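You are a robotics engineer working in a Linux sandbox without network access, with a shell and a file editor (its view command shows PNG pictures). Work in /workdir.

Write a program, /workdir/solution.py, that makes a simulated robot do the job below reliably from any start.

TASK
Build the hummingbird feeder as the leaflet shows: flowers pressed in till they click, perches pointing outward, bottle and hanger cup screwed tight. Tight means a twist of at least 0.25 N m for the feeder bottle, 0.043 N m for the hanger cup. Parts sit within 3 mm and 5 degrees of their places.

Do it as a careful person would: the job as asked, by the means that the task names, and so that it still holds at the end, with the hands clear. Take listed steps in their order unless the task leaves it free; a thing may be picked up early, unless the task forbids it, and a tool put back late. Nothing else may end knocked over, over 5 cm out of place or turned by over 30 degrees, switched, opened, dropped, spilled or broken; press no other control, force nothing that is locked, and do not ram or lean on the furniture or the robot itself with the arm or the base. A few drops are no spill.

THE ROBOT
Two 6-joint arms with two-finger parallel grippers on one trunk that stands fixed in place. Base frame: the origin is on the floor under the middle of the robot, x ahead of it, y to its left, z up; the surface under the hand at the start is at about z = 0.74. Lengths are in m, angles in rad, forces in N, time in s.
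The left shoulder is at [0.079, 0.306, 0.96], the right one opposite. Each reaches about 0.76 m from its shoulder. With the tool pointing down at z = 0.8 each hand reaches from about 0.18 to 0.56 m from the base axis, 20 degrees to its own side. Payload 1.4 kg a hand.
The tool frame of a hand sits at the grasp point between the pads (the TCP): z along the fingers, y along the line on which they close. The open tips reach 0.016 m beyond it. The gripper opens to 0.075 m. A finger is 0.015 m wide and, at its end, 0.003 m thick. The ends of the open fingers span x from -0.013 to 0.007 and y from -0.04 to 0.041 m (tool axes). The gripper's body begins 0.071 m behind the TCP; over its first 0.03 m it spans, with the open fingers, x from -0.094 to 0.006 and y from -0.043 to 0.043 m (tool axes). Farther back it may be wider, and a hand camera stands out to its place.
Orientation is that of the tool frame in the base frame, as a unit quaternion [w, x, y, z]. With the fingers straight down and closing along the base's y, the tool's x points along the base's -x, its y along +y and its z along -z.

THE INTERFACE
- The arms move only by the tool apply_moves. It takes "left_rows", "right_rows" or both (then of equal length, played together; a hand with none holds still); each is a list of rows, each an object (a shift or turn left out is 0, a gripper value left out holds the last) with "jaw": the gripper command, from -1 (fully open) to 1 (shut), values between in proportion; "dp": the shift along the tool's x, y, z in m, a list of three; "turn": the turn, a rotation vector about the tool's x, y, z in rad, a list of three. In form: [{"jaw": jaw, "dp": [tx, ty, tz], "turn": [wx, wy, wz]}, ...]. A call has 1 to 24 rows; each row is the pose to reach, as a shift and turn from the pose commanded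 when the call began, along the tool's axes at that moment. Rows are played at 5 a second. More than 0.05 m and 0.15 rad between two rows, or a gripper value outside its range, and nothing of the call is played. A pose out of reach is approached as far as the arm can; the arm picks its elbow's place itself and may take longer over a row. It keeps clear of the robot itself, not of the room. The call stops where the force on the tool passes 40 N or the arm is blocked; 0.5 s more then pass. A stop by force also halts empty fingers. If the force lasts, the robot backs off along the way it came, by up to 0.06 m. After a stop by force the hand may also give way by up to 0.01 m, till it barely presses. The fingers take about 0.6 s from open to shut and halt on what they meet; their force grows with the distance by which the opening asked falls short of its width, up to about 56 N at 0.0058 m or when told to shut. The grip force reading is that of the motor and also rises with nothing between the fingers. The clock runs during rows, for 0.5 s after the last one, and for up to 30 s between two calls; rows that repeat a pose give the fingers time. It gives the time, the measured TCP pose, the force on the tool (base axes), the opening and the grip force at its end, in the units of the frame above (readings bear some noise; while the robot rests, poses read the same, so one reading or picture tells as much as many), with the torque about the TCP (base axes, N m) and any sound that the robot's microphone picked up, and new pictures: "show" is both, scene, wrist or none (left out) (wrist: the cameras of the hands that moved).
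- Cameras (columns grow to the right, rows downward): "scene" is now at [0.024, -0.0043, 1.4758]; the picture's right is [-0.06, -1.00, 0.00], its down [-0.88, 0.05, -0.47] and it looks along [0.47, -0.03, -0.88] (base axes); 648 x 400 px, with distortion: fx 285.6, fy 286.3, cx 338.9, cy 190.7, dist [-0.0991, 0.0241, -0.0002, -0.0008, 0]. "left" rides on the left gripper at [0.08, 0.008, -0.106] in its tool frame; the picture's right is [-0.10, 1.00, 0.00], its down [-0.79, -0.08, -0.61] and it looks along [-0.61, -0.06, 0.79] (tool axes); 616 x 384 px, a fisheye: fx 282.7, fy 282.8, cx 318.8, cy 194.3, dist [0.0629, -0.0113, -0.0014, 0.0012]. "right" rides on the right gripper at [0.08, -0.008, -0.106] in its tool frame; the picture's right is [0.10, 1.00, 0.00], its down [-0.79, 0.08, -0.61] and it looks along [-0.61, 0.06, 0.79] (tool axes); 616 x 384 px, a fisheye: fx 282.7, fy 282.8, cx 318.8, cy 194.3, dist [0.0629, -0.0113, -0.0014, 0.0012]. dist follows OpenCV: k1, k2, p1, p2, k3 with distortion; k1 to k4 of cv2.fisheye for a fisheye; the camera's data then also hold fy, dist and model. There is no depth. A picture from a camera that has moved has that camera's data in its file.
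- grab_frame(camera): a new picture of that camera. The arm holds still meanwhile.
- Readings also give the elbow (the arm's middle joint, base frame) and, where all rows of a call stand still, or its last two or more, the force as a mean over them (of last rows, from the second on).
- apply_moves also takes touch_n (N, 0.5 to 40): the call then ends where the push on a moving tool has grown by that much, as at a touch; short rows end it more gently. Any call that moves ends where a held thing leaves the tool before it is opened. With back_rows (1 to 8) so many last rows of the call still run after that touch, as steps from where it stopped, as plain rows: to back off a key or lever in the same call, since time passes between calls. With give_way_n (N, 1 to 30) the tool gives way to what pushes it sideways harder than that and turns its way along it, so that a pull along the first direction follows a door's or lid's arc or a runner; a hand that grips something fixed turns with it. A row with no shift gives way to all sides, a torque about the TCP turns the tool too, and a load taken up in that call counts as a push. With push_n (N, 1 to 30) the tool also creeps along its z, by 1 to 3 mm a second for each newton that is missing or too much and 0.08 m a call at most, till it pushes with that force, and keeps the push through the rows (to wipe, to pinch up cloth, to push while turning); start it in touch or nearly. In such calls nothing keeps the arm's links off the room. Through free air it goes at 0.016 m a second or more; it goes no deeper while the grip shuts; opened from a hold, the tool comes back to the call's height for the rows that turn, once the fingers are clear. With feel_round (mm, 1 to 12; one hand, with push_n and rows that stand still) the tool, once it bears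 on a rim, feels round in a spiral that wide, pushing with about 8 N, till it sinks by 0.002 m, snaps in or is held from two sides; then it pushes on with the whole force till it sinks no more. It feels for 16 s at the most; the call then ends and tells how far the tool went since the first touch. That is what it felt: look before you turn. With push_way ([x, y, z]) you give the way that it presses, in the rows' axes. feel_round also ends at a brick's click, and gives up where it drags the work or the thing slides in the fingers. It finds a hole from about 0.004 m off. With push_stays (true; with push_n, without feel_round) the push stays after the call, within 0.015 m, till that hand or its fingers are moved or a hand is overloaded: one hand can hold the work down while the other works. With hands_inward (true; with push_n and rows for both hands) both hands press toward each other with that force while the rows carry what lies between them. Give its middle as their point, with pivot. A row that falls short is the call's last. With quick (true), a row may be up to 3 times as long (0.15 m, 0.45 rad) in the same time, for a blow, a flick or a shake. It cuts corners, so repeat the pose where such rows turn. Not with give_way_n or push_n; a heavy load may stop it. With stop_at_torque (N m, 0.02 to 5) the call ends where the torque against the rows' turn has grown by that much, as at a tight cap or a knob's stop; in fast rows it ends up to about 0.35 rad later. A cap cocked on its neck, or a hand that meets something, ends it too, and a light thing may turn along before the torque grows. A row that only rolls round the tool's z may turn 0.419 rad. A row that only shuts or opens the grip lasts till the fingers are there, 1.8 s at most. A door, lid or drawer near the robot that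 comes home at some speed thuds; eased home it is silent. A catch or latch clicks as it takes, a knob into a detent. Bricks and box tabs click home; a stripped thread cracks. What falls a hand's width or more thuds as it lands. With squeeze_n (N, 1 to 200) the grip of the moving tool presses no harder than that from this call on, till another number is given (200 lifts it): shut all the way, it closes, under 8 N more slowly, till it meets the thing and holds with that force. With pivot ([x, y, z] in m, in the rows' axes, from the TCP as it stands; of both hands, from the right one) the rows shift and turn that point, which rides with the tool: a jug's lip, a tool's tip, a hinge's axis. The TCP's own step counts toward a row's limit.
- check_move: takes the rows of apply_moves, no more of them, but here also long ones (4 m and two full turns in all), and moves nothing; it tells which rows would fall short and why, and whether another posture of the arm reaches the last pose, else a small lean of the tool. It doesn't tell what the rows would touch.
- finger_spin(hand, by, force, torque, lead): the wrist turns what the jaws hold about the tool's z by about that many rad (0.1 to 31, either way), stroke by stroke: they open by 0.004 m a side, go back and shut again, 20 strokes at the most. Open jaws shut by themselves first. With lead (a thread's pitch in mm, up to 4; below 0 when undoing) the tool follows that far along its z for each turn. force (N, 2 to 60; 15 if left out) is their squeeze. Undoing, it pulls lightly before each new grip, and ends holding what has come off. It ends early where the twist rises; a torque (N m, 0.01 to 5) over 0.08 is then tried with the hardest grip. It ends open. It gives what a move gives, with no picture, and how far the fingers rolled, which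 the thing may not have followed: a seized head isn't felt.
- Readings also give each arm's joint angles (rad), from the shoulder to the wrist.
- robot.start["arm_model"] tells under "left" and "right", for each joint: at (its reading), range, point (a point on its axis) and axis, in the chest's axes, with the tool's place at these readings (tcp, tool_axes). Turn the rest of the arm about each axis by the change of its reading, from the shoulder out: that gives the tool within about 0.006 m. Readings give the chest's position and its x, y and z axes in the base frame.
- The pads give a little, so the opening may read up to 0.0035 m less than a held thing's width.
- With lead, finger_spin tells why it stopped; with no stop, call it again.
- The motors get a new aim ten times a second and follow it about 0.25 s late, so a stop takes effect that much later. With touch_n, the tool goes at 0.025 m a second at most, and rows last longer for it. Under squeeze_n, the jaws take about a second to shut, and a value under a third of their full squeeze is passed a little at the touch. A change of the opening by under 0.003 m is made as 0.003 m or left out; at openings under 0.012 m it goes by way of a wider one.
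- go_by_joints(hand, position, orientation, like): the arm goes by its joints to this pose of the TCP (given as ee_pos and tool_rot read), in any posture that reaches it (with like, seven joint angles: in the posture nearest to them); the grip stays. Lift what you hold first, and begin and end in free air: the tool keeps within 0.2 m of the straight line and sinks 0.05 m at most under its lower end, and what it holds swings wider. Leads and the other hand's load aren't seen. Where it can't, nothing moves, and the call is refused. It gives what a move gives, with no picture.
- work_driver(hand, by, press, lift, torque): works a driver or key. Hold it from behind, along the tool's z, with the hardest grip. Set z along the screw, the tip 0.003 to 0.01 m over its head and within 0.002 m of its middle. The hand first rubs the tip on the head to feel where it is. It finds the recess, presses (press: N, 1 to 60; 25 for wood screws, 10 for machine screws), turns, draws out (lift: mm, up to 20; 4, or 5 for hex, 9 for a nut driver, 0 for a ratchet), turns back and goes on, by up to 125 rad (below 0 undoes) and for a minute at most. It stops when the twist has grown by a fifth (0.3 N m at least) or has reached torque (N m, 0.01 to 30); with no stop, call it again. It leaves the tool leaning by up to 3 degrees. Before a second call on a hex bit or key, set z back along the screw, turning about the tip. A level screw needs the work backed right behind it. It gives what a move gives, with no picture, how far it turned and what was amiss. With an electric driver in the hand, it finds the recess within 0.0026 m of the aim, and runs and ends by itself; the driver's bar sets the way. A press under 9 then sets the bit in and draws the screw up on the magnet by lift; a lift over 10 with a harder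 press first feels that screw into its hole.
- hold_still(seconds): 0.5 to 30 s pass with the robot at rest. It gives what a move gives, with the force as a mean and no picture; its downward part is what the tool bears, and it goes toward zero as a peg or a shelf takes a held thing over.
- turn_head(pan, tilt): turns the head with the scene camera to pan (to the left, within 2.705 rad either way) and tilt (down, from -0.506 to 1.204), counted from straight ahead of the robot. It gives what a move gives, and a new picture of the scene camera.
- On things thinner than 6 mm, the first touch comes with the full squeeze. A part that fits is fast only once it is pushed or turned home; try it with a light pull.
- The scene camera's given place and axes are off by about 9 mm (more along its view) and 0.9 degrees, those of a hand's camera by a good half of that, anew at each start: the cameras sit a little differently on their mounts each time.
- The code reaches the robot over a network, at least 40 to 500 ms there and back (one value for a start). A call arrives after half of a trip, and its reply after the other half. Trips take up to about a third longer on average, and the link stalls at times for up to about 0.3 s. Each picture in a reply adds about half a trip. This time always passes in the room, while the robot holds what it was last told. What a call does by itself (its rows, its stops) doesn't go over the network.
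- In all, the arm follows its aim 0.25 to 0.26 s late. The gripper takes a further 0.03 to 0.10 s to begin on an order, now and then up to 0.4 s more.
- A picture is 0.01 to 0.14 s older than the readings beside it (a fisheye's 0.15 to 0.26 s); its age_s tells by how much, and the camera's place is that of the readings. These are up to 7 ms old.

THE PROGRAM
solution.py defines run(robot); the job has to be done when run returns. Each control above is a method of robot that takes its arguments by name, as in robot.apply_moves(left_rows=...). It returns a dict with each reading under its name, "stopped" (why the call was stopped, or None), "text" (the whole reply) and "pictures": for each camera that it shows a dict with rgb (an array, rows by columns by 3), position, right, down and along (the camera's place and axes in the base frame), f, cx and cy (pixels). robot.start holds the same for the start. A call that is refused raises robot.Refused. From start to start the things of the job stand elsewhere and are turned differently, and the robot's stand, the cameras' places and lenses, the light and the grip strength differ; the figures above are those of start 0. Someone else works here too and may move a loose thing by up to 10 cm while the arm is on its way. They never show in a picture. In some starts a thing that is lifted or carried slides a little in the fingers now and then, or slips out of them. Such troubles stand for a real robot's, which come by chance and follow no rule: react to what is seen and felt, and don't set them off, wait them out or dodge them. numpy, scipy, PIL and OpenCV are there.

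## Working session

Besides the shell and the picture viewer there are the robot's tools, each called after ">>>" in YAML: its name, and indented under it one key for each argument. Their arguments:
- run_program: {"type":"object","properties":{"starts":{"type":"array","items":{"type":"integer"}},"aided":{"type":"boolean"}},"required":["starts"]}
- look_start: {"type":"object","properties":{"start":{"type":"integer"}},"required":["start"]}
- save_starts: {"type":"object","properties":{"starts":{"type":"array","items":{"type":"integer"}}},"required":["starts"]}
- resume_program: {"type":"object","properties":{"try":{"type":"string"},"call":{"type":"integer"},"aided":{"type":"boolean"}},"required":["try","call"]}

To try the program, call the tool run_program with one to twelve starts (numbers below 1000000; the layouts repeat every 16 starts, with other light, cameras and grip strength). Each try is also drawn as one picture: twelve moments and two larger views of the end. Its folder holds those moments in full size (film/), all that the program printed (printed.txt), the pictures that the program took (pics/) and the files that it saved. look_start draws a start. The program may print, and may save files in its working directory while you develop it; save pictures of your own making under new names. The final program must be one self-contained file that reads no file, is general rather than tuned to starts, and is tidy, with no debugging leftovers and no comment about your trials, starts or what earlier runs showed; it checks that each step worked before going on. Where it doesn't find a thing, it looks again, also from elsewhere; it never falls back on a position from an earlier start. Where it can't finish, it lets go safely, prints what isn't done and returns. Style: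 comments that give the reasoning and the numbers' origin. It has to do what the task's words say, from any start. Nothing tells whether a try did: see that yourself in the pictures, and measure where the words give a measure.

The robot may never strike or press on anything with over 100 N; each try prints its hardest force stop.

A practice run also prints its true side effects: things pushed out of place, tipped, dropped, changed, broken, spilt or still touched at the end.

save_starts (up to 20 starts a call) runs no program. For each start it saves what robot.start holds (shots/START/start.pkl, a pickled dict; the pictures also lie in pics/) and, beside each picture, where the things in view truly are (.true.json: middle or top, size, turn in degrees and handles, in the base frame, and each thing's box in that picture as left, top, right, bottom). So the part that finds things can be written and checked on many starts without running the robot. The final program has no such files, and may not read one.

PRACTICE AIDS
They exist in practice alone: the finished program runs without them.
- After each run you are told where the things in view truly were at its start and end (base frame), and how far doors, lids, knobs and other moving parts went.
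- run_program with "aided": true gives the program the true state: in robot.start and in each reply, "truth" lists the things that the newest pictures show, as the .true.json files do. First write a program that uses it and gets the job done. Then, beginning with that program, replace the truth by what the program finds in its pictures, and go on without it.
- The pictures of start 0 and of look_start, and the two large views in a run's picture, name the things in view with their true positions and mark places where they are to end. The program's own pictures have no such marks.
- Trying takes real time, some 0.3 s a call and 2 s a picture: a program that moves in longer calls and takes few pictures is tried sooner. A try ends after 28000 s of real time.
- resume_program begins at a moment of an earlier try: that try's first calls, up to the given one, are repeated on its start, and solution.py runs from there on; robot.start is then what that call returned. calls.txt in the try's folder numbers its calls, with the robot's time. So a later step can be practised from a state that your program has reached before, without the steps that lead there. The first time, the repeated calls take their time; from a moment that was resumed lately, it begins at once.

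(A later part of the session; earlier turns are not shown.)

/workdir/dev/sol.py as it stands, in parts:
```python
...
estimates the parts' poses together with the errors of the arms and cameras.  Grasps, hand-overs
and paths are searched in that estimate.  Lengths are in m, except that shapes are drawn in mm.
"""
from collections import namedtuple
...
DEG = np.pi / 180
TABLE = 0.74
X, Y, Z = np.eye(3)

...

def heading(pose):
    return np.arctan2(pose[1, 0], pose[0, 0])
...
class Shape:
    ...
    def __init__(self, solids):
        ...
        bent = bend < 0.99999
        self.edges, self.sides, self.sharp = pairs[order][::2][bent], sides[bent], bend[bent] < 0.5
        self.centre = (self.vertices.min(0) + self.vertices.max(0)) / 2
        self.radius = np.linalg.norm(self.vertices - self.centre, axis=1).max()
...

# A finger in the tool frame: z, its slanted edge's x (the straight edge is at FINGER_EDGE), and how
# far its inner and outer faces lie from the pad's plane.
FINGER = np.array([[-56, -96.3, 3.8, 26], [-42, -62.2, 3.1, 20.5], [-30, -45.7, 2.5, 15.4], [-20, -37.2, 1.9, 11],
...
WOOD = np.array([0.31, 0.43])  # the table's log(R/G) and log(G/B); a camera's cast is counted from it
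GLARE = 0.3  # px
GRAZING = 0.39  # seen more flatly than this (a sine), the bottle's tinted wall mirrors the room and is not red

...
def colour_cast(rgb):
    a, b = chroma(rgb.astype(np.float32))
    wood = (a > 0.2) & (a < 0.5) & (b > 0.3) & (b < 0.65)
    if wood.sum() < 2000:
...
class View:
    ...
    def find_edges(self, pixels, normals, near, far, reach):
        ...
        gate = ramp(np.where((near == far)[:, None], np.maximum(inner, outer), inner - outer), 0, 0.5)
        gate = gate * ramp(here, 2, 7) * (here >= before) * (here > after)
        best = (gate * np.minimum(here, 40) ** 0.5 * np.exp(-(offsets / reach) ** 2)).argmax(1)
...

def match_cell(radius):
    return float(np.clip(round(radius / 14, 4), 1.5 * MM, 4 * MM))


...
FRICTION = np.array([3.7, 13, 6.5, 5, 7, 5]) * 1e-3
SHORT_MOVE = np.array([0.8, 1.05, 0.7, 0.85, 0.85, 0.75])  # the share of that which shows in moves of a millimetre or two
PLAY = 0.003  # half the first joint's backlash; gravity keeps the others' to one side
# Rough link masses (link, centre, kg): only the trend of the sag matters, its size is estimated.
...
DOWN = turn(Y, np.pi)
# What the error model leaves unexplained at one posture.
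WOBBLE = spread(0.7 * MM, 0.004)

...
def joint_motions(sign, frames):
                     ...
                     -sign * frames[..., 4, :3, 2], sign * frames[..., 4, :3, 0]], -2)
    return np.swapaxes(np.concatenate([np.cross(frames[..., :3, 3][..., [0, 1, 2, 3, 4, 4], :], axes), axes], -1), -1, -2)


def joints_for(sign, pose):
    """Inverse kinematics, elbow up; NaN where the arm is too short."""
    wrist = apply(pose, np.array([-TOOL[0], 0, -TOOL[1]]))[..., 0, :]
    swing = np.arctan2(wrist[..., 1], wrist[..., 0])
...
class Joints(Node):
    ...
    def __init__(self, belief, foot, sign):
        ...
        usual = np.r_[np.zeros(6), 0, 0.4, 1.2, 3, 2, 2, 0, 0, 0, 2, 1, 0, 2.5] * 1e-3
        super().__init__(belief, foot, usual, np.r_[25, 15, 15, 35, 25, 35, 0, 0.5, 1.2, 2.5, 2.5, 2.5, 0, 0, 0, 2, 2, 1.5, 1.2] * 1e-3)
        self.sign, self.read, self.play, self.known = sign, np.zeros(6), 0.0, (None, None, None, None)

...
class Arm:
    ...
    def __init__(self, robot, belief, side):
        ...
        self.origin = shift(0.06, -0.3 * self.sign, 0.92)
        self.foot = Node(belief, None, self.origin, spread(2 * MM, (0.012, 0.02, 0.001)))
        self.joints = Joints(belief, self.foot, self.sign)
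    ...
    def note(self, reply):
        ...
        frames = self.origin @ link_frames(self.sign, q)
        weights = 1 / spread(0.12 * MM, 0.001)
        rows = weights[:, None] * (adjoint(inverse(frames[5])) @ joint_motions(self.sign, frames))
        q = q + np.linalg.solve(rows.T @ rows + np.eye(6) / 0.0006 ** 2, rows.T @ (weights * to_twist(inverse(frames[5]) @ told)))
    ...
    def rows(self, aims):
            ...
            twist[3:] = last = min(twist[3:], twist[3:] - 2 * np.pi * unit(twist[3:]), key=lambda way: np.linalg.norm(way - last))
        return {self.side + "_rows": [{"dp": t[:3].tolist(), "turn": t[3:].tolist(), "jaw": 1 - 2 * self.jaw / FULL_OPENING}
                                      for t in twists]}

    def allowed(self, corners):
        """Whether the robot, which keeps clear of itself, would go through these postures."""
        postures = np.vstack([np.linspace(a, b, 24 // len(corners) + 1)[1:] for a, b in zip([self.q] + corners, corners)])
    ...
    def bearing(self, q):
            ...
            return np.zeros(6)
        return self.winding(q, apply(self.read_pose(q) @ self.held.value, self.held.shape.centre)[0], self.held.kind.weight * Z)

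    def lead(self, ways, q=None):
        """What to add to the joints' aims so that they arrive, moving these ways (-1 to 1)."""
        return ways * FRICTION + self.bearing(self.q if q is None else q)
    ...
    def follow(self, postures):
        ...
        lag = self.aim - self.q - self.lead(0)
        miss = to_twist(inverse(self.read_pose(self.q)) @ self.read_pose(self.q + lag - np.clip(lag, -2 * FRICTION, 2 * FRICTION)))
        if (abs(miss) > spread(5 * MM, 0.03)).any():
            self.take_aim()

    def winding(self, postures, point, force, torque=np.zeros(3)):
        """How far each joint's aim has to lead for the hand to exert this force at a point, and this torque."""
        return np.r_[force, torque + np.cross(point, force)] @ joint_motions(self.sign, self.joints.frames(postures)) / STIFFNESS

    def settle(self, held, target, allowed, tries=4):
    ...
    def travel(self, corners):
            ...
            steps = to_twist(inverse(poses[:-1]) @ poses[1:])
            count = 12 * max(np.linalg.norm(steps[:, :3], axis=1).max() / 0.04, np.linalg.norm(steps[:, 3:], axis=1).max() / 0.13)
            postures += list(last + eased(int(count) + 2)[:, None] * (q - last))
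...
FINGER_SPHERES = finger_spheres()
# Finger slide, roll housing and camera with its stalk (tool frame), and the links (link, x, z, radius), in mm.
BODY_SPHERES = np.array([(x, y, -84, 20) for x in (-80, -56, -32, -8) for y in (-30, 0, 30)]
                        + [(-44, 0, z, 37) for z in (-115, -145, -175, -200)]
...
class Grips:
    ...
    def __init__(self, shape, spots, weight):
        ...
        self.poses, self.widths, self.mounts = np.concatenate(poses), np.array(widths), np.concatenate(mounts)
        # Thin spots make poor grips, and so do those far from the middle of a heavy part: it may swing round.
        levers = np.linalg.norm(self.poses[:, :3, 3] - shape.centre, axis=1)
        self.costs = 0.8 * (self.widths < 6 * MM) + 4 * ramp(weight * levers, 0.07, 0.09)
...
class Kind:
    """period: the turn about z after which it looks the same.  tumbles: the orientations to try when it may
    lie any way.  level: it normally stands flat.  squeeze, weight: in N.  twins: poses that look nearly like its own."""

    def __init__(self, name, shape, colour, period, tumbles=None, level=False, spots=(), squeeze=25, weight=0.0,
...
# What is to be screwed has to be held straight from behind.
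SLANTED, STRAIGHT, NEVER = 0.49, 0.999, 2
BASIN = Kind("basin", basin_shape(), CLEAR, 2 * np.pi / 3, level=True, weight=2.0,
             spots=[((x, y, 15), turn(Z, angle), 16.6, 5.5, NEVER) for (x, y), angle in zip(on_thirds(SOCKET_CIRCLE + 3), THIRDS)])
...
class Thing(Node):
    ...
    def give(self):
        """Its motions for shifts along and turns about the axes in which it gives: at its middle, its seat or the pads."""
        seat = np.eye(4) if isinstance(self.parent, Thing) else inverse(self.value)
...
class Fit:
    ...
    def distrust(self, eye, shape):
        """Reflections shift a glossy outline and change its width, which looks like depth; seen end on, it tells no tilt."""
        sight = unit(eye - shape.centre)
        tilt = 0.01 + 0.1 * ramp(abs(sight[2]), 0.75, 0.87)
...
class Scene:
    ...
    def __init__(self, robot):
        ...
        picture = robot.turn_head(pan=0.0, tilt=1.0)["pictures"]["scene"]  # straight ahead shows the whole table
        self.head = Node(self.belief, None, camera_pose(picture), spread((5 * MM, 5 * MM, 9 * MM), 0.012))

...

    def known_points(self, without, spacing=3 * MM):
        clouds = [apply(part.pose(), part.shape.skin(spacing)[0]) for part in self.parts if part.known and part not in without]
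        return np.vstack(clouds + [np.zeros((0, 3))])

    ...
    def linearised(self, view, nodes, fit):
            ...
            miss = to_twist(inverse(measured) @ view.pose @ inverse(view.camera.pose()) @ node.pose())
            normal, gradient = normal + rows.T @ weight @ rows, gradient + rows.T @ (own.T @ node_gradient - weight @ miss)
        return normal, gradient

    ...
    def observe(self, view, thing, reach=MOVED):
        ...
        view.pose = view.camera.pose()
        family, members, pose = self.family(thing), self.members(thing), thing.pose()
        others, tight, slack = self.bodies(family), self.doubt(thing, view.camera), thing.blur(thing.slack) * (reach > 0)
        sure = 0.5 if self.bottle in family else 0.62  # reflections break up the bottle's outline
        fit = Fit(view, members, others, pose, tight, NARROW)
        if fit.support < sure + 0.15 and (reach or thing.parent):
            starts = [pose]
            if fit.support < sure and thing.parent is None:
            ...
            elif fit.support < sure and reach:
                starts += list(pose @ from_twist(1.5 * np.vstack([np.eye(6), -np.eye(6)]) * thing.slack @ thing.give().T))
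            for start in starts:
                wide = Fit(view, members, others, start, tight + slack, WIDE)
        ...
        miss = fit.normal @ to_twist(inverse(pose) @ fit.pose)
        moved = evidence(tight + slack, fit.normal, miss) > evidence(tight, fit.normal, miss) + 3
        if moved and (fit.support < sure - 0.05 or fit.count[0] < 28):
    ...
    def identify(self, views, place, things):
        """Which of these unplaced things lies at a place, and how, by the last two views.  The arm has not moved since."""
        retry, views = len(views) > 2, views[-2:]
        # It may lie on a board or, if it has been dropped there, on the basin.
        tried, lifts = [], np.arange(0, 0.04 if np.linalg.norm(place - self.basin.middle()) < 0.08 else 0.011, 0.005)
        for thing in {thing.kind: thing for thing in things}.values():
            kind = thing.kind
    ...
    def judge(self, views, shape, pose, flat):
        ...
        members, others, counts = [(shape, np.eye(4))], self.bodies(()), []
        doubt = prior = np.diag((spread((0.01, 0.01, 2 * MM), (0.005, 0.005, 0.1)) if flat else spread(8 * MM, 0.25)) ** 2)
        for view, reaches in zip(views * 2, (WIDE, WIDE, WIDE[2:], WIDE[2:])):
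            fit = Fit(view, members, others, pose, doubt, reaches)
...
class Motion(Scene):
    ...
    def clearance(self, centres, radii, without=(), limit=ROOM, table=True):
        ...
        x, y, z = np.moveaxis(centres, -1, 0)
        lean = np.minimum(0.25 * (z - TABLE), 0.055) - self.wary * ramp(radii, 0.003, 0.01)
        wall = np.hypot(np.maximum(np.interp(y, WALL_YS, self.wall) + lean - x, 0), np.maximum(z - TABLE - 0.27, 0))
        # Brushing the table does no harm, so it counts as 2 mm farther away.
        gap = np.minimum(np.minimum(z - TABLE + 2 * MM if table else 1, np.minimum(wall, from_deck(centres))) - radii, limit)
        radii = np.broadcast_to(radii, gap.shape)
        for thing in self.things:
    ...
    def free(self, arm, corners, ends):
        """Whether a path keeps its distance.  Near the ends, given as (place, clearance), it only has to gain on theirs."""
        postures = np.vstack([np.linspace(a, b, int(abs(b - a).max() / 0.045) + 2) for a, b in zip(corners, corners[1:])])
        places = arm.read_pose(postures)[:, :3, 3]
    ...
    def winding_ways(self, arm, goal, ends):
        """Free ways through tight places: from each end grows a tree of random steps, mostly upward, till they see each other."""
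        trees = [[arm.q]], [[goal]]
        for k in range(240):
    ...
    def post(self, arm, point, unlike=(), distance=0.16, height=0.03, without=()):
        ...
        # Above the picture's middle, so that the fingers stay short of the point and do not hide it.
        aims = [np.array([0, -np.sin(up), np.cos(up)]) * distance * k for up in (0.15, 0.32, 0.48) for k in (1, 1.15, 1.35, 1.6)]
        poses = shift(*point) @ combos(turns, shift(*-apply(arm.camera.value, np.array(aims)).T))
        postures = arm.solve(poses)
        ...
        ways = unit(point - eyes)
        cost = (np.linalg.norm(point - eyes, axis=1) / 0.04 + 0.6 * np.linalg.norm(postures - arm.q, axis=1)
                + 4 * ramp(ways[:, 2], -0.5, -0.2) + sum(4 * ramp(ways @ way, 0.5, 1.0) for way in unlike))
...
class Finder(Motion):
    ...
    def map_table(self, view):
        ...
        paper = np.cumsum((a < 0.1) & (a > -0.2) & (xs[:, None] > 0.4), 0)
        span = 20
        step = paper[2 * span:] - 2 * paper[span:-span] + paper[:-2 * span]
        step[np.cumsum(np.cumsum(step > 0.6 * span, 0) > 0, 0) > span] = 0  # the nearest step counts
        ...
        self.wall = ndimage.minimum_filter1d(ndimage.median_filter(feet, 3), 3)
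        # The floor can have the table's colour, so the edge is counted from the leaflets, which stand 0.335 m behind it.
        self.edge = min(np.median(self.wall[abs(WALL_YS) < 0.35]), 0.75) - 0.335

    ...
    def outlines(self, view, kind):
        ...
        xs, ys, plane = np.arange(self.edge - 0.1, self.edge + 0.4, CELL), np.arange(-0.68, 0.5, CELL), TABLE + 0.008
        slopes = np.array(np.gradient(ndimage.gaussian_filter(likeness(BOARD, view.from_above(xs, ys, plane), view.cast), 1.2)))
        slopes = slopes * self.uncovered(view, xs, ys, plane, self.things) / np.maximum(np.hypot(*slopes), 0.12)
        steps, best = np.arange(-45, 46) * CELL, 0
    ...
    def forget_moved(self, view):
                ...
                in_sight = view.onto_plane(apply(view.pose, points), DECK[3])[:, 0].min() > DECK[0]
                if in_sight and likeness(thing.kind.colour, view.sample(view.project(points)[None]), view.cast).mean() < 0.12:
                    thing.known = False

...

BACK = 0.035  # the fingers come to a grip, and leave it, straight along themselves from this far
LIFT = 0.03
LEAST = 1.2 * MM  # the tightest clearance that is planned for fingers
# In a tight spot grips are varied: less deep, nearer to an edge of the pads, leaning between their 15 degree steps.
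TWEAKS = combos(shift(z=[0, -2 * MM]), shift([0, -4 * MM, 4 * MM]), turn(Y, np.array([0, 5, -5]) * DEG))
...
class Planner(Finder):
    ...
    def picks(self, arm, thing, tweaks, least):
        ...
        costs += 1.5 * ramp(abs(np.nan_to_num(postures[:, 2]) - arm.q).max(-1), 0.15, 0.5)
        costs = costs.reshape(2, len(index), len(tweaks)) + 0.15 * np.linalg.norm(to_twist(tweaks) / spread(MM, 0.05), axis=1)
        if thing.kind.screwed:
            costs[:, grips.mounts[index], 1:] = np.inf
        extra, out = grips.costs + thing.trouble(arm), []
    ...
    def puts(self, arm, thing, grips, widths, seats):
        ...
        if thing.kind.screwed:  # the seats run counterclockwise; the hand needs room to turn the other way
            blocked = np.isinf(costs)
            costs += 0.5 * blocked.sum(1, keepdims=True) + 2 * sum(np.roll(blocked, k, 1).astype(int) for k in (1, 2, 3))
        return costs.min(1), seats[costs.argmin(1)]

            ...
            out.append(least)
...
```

```bash
cd /workdir/dev; python3 - <<'E'
from ed import *
# ---- frames
sub('10','''and paths are searched in that estimate.  Lengths are in m, except that shapes are drawn in mm.
"""''','''and paths are searched in that estimate.  Each step is checked by sight, sound or twist, and one that
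has failed is taken up again from a fresh look at the table.

Lengths are in m, except that shapes are drawn in mm.  Costs are pure numbers that only rank choices:
about 1 is a slight drawback, 4 or more a last resort.
"""''')
sub('10','TABLE = 0.74\n','TABLE = 0.74  # its height, as the task gives it\n')
sub('10','''def heading(pose):''','''def distance_between(a, b):
    return np.linalg.norm(a[..., :3, 3] - b[..., :3, 3], axis=-1)


def heading(pose):''')
# ---- shapes
sub('20','''# A finger in the tool frame: z, its slanted edge's x (the straight edge is at FINGER_EDGE), and how
# far its inner and outer faces lie from the pad's plane.''','''# A finger in the tool frame, fitted to its outline in the pictures: z, its slanted edge's x (the straight
# edge is at FINGER_EDGE), and how far its inner and outer faces lie from the pad's plane.''')
sub('20','''        self.edges, self.sides, self.sharp = pairs[order][::2][bent], sides[bent], bend[bent] < 0.5
''','''        self.edges, self.sides = pairs[order][::2][bent], sides[bent]
        self.sharp = bend[bent] < 0.5  # a bend of over 60 degrees shows as a crease
''')
# ---- vision
sub('30','GLARE = 0.3  # px\n','GLARE = 0.3  # px by which blur and glare shift a whole outline in or out (the scatter of fitted widths)\n')
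sub('30','''    a, b = chroma(rgb.astype(np.float32))
    wood =''','''    """How far a camera's colours are off, from the table, which fills most of a first picture."""
    a, b = chroma(rgb.astype(np.float32))
    wood =''')
sub('30','''        gate = gate * ramp(here, 2, 7) *''','''        # The grain alone makes slopes of about 2 grey levels.
        gate = gate * ramp(here, 2, 7) *''')
sub('30','''def match_cell(radius):
''','''def match_cell(radius):
    """Some 28 cells across a body show its outline and keep the search quick."""
''')
# ---- arm
sub('50','''SHORT_MOVE = np.array([0.8, 1.05, 0.7, 0.85, 0.85, 0.75])  # the share of that which shows in moves of a millimetre or two
''','''SHORT_MOVE = np.array([0.8, 1.05, 0.7, 0.85, 0.85, 0.75])  # the share of that which shows in moves of 1 to 2 mm
''')
sub('50','''# What the error model leaves unexplained at one posture.
''','''# What the error model leaves unexplained at one posture (the residue of its fit to the cameras' views).
''')
between('50','    return np.swapaxes(np.concatenate([np.cross(frames','\n\ndef joints_for','''    points = frames[..., :3, 3][..., [0, 1, 2, 3, 4, 4], :]
    return np.swapaxes(np.concatenate([np.cross(points, axes), axes], -1), -1, -2)
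''')
between('50','        super().__init__(belief, foot, usual,','        self.sign, self.read,','''        scatter = np.r_[25, 15, 15, 35, 25, 35, 0, 0.5, 1.2, 2.5, 2.5, 2.5, 0, 0, 0, 2, 2, 1.5, 1.2] * 1e-3
        super().__init__(belief, foot, usual, scatter)
''')
sub('50','''        self.foot = Node(belief, None''','''        # The spreads of the foot's and the camera's poses cover what the task says that they may be off by.
        self.foot = Node(belief, None''')
sub('50','''        weights = 1 / spread(0.12 * MM, 0.001)
''','''        weights = 1 / spread(0.12 * MM, 0.001)  # these, and the angles' 0.0006, are the readings' rounding and noise
''')
between('50','        return {self.side + "_rows": [{"dp": t[:3]','\n    def allowed','''        jaw = 1 - 2 * self.jaw / FULL_OPENING
        return {self.side + "_rows": [{"dp": t[:3].tolist(), "turn": t[3:].tolist(), "jaw": jaw} for t in twists]}
''')
between('50','        return self.winding(q, apply(self.read_pose(q)','\n    def lead','''        middle = apply(self.read_pose(q) @ self.held.value, self.held.shape.centre)[0]
        return self.winding(q, middle, self.held.kind.weight * Z)
''')
between('50','        miss = to_twist(inverse(self.read_pose(self.q))\n','        if (abs(miss)','''        excess = lag - np.clip(lag, -2 * FRICTION, 2 * FRICTION)
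        miss = to_twist(inverse(self.read_pose(self.q)) @ self.read_pose(self.q + excess))
''')
sub('50','''        return np.r_[force, torque + np.cross(point, force)] @ joint_motions(self.sign, self.joints.frames(postures)) / STIFFNESS
''','''        return np.r_[force, np.cross(point, force)] @ joint_motions(self.sign, self.joints.frames(postures)) / STIFFNESS
''')
sub('50','''    def winding(self, postures, point, force, torque=np.zeros(3)):
        """How far each joint's aim has to lead for the hand to exert this force at a point, and this torque."""''','''    def winding(self, postures, point, force):
        """How far each joint's aim has to lead for the hand to exert this force at a point."""''')
sub('50','''            count = 12 * max(np.linalg.norm(steps[:, :3]''','''            # Each step is an eighth of the leg, and an eased move peaks at 1.5 times its mean speed.
            count = 12 * max(np.linalg.norm(steps[:, :3]''')
sub('50','''# Finger slide, roll housing and camera with its stalk (tool frame), and the links (link, x, z, radius), in mm.
''','''# Finger slide, roll housing and camera with its stalk (tool frame), and the links (link, x, z, radius), in mm:
# from the task's figures for the gripper, and from the arm's outline in the other cameras.
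''')
# ---- kinds
sub('55','''    lie any way.  level: it normally stands flat.  squeeze, weight: in N.  twins: poses that look nearly like its own."""
''','''    lie any way.  level: it normally stands flat.  twins: poses that look nearly like its own.
    squeeze (N): enough to carry it, too little to dent it.  weight (N): as the hand reads it."""
''')
sub('55','''"""Its motions for shifts along and turns about the axes in which it gives: at its middle, its seat or the pads."""''','''"""Its motions along and about the axes in which it gives: at its middle, its seat or the pads."""''')
sub('55','''        # Thin spots make poor grips, and so do those far from the middle of a heavy part: it may swing round.
''','''        # Thin spots make poor grips, and so do those far from the middle of a heavy part: the pads hold
        # about 0.08 N m before it swings round.
''')
sub('55','''SLANTED, STRAIGHT, NEVER = 0.49, 0.999, 2
''','''SLANTED, STRAIGHT, NEVER = 0.49, 0.999, 2  # up to 60 degrees off the axis; on it; not at all
# The spots' places and widths are those of the shapes' walls.
''')
# ---- scene
sub('60','''        """Reflections shift a glossy outline and change its width, which looks like depth; seen end on, it tells no tilt."""
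''','''        """Reflections shift a glossy outline by about a pixel and change its width, which looks like depth.
        Seen end on, it tells no tilt."""
''')
sub('60','''            normal, gradient = normal + rows.T @ weight @ rows, gradient + rows.T @ (own.T @ node_gradient - weight @ miss)
''','''            normal = normal + rows.T @ weight @ rows
            gradient = gradient + rows.T @ (own.T @ node_gradient - weight @ miss)
''')
sub('60','''        family, members, pose = self.family(thing), self.members(thing), thing.pose()
        others, tight, slack = self.bodies(family), self.doubt(thing, view.camera), thing.blur(thing.slack) * (reach > 0)
        sure = 0.5 if self.bottle in family else 0.62  # reflections break up the bottle's outline
''','''        family, members, pose = self.family(thing), self.members(thing), thing.pose()
        others = self.bodies(family)
        tight, slack = self.doubt(thing, view.camera), thing.blur(thing.slack) * (reach > 0)
        # True fits find 0.6 to 0.9 of an outline, false ones under half.  Reflections break up the bottle's.
        sure = 0.5 if self.bottle in family else 0.62
''')
between('60','                starts += list(pose @ from_twist(1.5','            for start in starts:','''                steps = 1.5 * np.vstack([np.eye(6), -np.eye(6)]) * thing.slack
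                starts += list(pose @ from_twist(steps @ thing.give().T))
''')
sub('60','''        moved = evidence(''','''        # It counts as moved if that makes the picture e ** 3 = 20 times as likely.
        moved = evidence(''')
sub('60','''        """Which of these unplaced things lies at a place, and how, by the last two views.  The arm has not moved since."""
''','''        """Which of these unplaced things lies at a place, and how, by the last two views.

        The arm must still be where it took the last one.
        """
''')
between('60','        doubt = prior = np.diag((spread((0.01','        for view, reaches in zip(views * 2','''        deviation = spread((0.01, 0.01, 2 * MM), (0.005, 0.005, 0.1)) if flat else spread(8 * MM, 0.25)
        doubt = prior = np.diag(deviation ** 2)
''')
sub('60','''        self.head = Node(self.belief''','''        # The task gives about 9 mm and 0.9 degrees for this camera's error.
        self.head = Node(self.belief''')
sub('60','''        clouds = [apply(part.pose(), part.shape.skin(spacing)[0])
                  for part in self.parts if part.known and part not in without]''','''        clouds = [apply(part.pose(), part.shape.skin(3 * MM)[0])
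                  for part in self.parts if part.known and part not in without]''')
sub('60','def known_points(self, without, spacing=3 * MM):','def known_points(self, without):')
# ---- motion
sub('70','''        lean = np.minimum(0.25''','''        # The leaflets stand 0.27 m high and lean back by 14 degrees.
        lean = np.minimum(0.25''')
between('70','        gap = np.minimum(np.minimum(z - TABLE','        radii = np.broadcast_to','''        floor = z - TABLE + 2 * MM if table else 1
        gap = np.minimum(np.minimum(floor, np.minimum(wall, from_deck(centres))) - radii, limit)
''')
sub('70','''        """Whether a path keeps its distance.  Near the ends, given as (place, clearance), it only has to gain on theirs."""
''','''        """Whether a path keeps its distance.  Near its ends (place, clearance) it only has to gain on theirs."""
''')
sub('70','''        """Free ways through tight places: from each end grows a tree of random steps, mostly upward, till they see each other."""
''','''        """Free ways through tight places: trees of random, mostly upward steps grow from both ends till they meet."""
''')
sub('70','''        aims = [np.array([0, -np.sin(up), np.cos(up)]) * distance * k for up in (0.15, 0.32, 0.48)
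                for k in (1, 1.15, 1.35, 1.6)]''','''        aims = [np.array([0, -np.sin(up), np.cos(up)]) * distance * k
                for up in (0.15, 0.32, 0.48) for k in (1, 1.15, 1.35, 1.6)]''')
sub('70','''        cost = (np.linalg.norm(point - eyes''','''        # Best is near, little to move, from above, and at least 60 degrees from the earlier directions.
        cost = (np.linalg.norm(point - eyes''')
# ---- finder
sub('75','''        # The floor can have the table's colour, so the edge is counted from the leaflets, which stand 0.335 m behind it.
''','''        # The floor can have the table's colour, so the edge is counted from the leaflets, 0.335 m behind it.
''')
sub('75','''        slopes = np.array(np.gradient(ndimage.gaussian_filter(likeness(BOARD, view.from_above(xs, ys, plane), view.cast), 1.2)))
''','''        like = likeness(BOARD, view.from_above(xs, ys, plane), view.cast)
        slopes = np.array(np.gradient(ndimage.gaussian_filter(like, 1.2)))
''')
between('75','                if in_sight and likeness(','                    thing.known = False','''                like = likeness(thing.kind.colour, view.sample(view.project(points)[None]), view.cast)
                if in_sight and like.mean() < 0.12:
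''')
sub('75','''        span = 20
''','''        span = 20  # cells: the step from wood to paper is sought over 0.08 m each way
''')
# ---- plans
sub('80','''        costs = costs.reshape(2, len(index),
                              len(tweaks)) + 0.15 * np.linalg.norm(to_twist(tweaks) / spread(MM, 0.05), axis=1)
''','''        costs = costs.reshape(2, len(index), len(tweaks))
        costs += 0.15 * np.linalg.norm(to_twist(tweaks) / spread(MM, 0.05), axis=1)
''')
sub('80','''            blocked = np.isinf(costs)
            costs += 0.5 * blocked.sum(1, keepdims=True) + 2 * sum(np.roll(blocked, k, 1).astype(int) for k in (1, 2, 3))
''','''            blocked = np.isinf(costs).astype(int)
            costs += 0.5 * blocked.sum(1, keepdims=True) + 2 * sum(np.roll(blocked, k, 1) for k in (1, 2, 3))
''')
between('80','                        least = min(least, gaps(apply(along(pose','            out.append(least)','''                        centres = apply(along(pose, [0, 0.01, 0.022]), moving[:, :3])
                        least = min(least, gaps(centres, moving[:, 3], still[:, :3], still[:, 3]).min())
''')
between('80','        costs[usable] += np.where(between','        best = np.inf, None, None','''        tightness = 3 * ramp(between, 7 * MM, 1.5 * MM) + 4 * ramp(between, 3 * MM, 0)
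        costs[usable] += np.where(between > 0, tightness, np.inf)
''')
between('80','            costs[arm][grips.mounts] = self.puts','        self.mounter = min','''            some = grips.mounts
            costs[arm][some] = self.puts(arm, thing, grips.poses[some], grips.widths[some], seats)[0]
''')
sub('80','''BACK = 0.035  # the fingers come to a grip, and leave it, straight along themselves from this far
LIFT = 0.03
LEAST = 1.2 * MM  # the tightest clearance that is planned for fingers
''','''BACK = 0.035  # the fingers come to a grip, and leave it, straight along themselves from this far
LIFT = 0.03  # more than any part sits deep in its board or seat
LEAST = 1.2 * MM  # the tightest clearance that is planned for fingers: what they settle to
''')
# ---- handling
between('85','        self.places = chance.standard_t','        self.odds, self.guess','''        # The scatter of the cameras' estimate, and more along the line of sight if only one camera sees.
        self.places = (chance.standard_t(5, (600, 3)) * [1.1 * MM, 1.1 * MM, 0.7 * MM]
                       + chance.normal(0, 2 * MM, (600, 1)) * sight)
''')
between('85','            if np.linalg.norm(target[:3, 3]\n','                raise Changed(f"the {thing.kind.name} is not where','''            if distance_between(target, planned) > leave * 6 * MM or angle_between(target, planned) > leave * 0.12:
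''')
sub('85','if np.linalg.norm((arm.pose() @ shift(z=back) - target)[:3, 3]) > allowed:','if distance_between(arm.pose() @ shift(z=back), target) > allowed:')
between('85','        spots = spots[self.clearance(spots[:, None','        turns = combos(turn(Z, circle(8))','''        centres = spots[:, None, :3, 3] + [0, 0, TABLE + 0.02]
        spots = spots[self.clearance(centres, thing.shape.radius, table=False) > 0.9 * ROOM]
''')
between('85','            if np.linalg.norm(self.basin.pose()[:3, 3]\n','                raise Changed("the basin is not','''            if distance_between(self.basin.pose(), planned) > 0.02 or angle_between(self.basin.pose(), planned) > 0.25:
''')
sub('85','''        giver.hand.loosen(spread(2.5 * MM, 0.015))  # the two arms were only calibrated against each other near the table
''','''        giver.hand.loosen(spread(2.5 * MM, 0.015))  # the arms were only calibrated against each other near the table
''')
sub('85','''            if thing.kind.screwed and arm.load() > thing.kind.weight + 0.6 * BASIN.weight:  # the thread had caught after all
''','''            # If the basin's weight comes up with the part, its thread had caught after all.
            if thing.kind.screwed and arm.load() > thing.kind.weight + 0.6 * BASIN.weight:
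''')
sub('85','''FOR_GRIP = spread((1.2 * MM, 0.8 * MM, 1.2 * MM), 0.04)  # allowed misses, along and about the tool's axes
FOR_FIT = spread((0.6 * MM, 0.6 * MM, 1.5 * MM), (0.02, 0.02, 0.012))  # and a part's, over its hole
''','''# Allowed misses, along and about the tool's axes before a grip, and a part's over its hole: about the least that
# the sticky joints can settle to, and within what the pads and the chamfers make up for.
FOR_GRIP = spread((1.2 * MM, 0.8 * MM, 1.2 * MM), 0.04)
FOR_FIT = spread((0.6 * MM, 0.6 * MM, 1.5 * MM), (0.02, 0.02, 0.012))
''')
sub('85','''        thing.put(arm.hand, thing.pose(), spread((1 * MM, 2 * MM, 1 * MM), 0.08), SLACK_HELD)
''','''        """The closing pads shift and turn a part a little; the next picture shows how."""
        thing.put(arm.hand, thing.pose(), spread((1 * MM, 2 * MM, 1 * MM), 0.08), SLACK_HELD)
''')
# ---- sliding
between('87','APRON = apply(','\n\nclass Sliding','''APRON = apply(PERCH_SEATS, MM * np.array([[33, -21, 25], [33, 0, 25], [33, 21, 25],
                                          [0, -20, 25], [0, 20, 25]])).reshape(-1, 3)
''')
between('87','            costs += 5 * ramp(np.linalg.norm(poses','        if apron:','''            costs += 5 * ramp(distance_between(poses, pose) / 0.06 + angle_between(poses, pose) / 0.8, 1, 0)
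''')
sub('87','''        needed = np.minimum(0.012, gap[0] - 2 * MM + 0.3 * length * shares[::2])  # from a tight spot it has to gain room
''','''        # From a tight spot it only has to gain room.
        needed = np.minimum(0.012, gap[0] - 2 * MM + 0.3 * length * shares[::2])
''')
sub('87','''        costs = (self.unease(targets, reach, apron) + np.linalg.norm(targets[:, :3, 3] - start[:3, 3], axis=1) / 0.06
''','''        costs = (self.unease(targets, reach, apron) + distance_between(targets, start) / 0.06
''')
between('87','                if self.hand_clearance(pick.arm, pick.arm.solve(hands)','                    return pick, poses','''                postures, openings = pick.arm.solve(hands)[None], np.array([pick.opening])
                if self.hand_clearance(pick.arm, postures, openings, self.family(self.basin))[0] > 4 * MM:
''')
sub('87','''        points = points[np.hypot(points[:, 0], points[:, 1]) > 0.052]
''','''        points = points[np.hypot(points[:, 0], points[:, 1]) > 0.052]  # only its wall, and what stands out of it
''')
sub('87','''        costs += 100 * np.maximum(max(self.edge''','''        # It also keeps from the table's edge, and far enough from the deck for a hand to turn over it.
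        costs += 100 * np.maximum(max(self.edge''')
# ---- screwing
sub('88','''            push = thread.pushes[firm - 1] if firm else RUNNING_PUSH * (1 + ramp(thing.turned / (2 * np.pi) - thread.turns, 0.1, 0.4))
''','''            overrun = ramp(thing.turned / (2 * np.pi) - thread.turns, 0.1, 0.4)
            push = thread.pushes[firm - 1] if firm else RUNNING_PUSH * (1 + overrun)
''')
between('88','        good = self.hand_clearance(arm, postures[:, None]','        good[48] = True','''        openings = np.full(len(angles), FULL_OPENING)
        good = self.hand_clearance(arm, postures[:, None], openings, self.family(self.basin)) > 5 * MM
''')
sub('88','''        angles = np.arange(-48, 49) * 5 * DEG
''','''        angles = np.arange(-48, 49) * 5 * DEG  # the wrist's whole range of 236 degrees, either way
''')
sub('88','''        thread, twists, firm, room = step.thread, [0.03] * 5, 0, None
''','''        # twists: the free-running readings, which begin at the wrist's friction.  firm: tightening strokes in a row.
        thread, twists, firm, room = step.thread, [0.03] * 5, 0, None
''')
# ---- job
sub('90','''        return thing.known and thing.kind is step.kind and aside < 3.5 * MM and height < step.inside and angle < 12 * DEG
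''','''        return (thing.known and thing.kind is step.kind
                and aside < 3.5 * MM and height < step.inside and angle < 12 * DEG)
''')
sub('90','''        """Whether a part is seen on its seat, by these arms or else from other sides.  If no look shows it, it is lost."""
''','''        """Whether a part is seen on its seat, by these arms or from other sides.  If no look shows it, it is lost."""
''')
sub('90','''        square = pose @ turn(Z, heading(inverse(pose) @ seat)) @ inverse(pose)  # a peg that is turned in its socket jams
''','''        # A peg that is turned in its socket jams.
        square = pose @ turn(Z, heading(inverse(pose) @ seat)) @ inverse(pose)
''')
sub('90','''SNUG = spread(0.25 * MM, 0.015)
''','''# Heights follow from the shapes; pitches and turns from how the hand sinks while it screws.  The pushes span the
# task's range for push fits as far as the arm's stop at 40 N allows.
SNUG = spread(0.25 * MM, 0.015)
''')
sub('90','''# In the leaflet's order, each with how near to a shoulder the basin should stand, and whether it needs room round it.
''','''# In the leaflet's order, each with how near to a shoulder the basin should stand for the hand to point straight down
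# at its seats, and whether it needs room round it.
''')
sub('90','''            except Failed as mishap:
                print(f"Trying again: {mishap}.")
                mishaps, ready''','''            except self.setbacks as mishap:
                print(f"Trying again: {mishap}.")
                mishaps, ready''')
sub('90','''                if mishaps % 3 == 0:
''','''                if mishaps % 3 == 0:  # perhaps it goes better with the basin elsewhere
''')
sub('90','''                return self.park(*self.arms)
            except Failed as mishap:''','''                return self.park(*self.arms)
            except self.setbacks as mishap:''')
sub('90','''    except Failed as mishap:
        print(f"Giving up''','''    except job.setbacks as mishap:
        print(f"Giving up''')
sub('90','''        self.done, self.silent = {}, []  # the part in each finished step; the steps that have ended without their click
''','''        self.done, self.silent = {}, []  # the part in each finished step; the steps that have ended without their click
        self.setbacks = Failed, robot.Refused, ValueError  # the last comes from a fit or a plan that has no solution
''')
sub('wrap.py',"if k not in('calibrate','choices')","if k not in('calibrate','choices','setbacks')")
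sub('wrap.py',"    if not hasattr(JOB,'silent')","    JOB.setbacks=Failed,getattr(P,'Refused',Failed)\n    if not hasattr(JOB,'silent')")
sub('wrap.py',"    JOB=cls(P);return JOB","    JOB=cls(P);JOB.setbacks=JOB.setbacks[:2];return JOB")
E
python3 build.py; python3 undef.py sol.py; awk 'length>120{print FILENAME":"FNR":"$0}' src/*.py; grep -n "winding(" src/*.py | cut -c1-150; wc sol.py
```

```text
undefined {} {}
unused []
src/50_arm.py:233:        return self.winding(q, middle, self.held.kind.weight * Z)
src/50_arm.py:270:    def winding(self, postures, point, force):
src/50_arm.py:327:        aim = self.q + self.lead(0) + self.winding(self.q, point, force)
src/88_screwing.py:40:        aims = arm.leading(postures) + arm.winding(np.vstack([postures, postures[-1:]]), before[:3, 3], -push * Z)
  2686  17571 141853 sol.py
```

```bash
cd /workdir; cat solution.py; df -h /workdir | tail -1; du -sh runs
```

```text
import sys; sys.path.insert(0,'/workdir/dev')
from wrap import *
def run(robot): full(robot)
/dev/vda        252G  6.7G   75G   9% /
5.1G	runs
```

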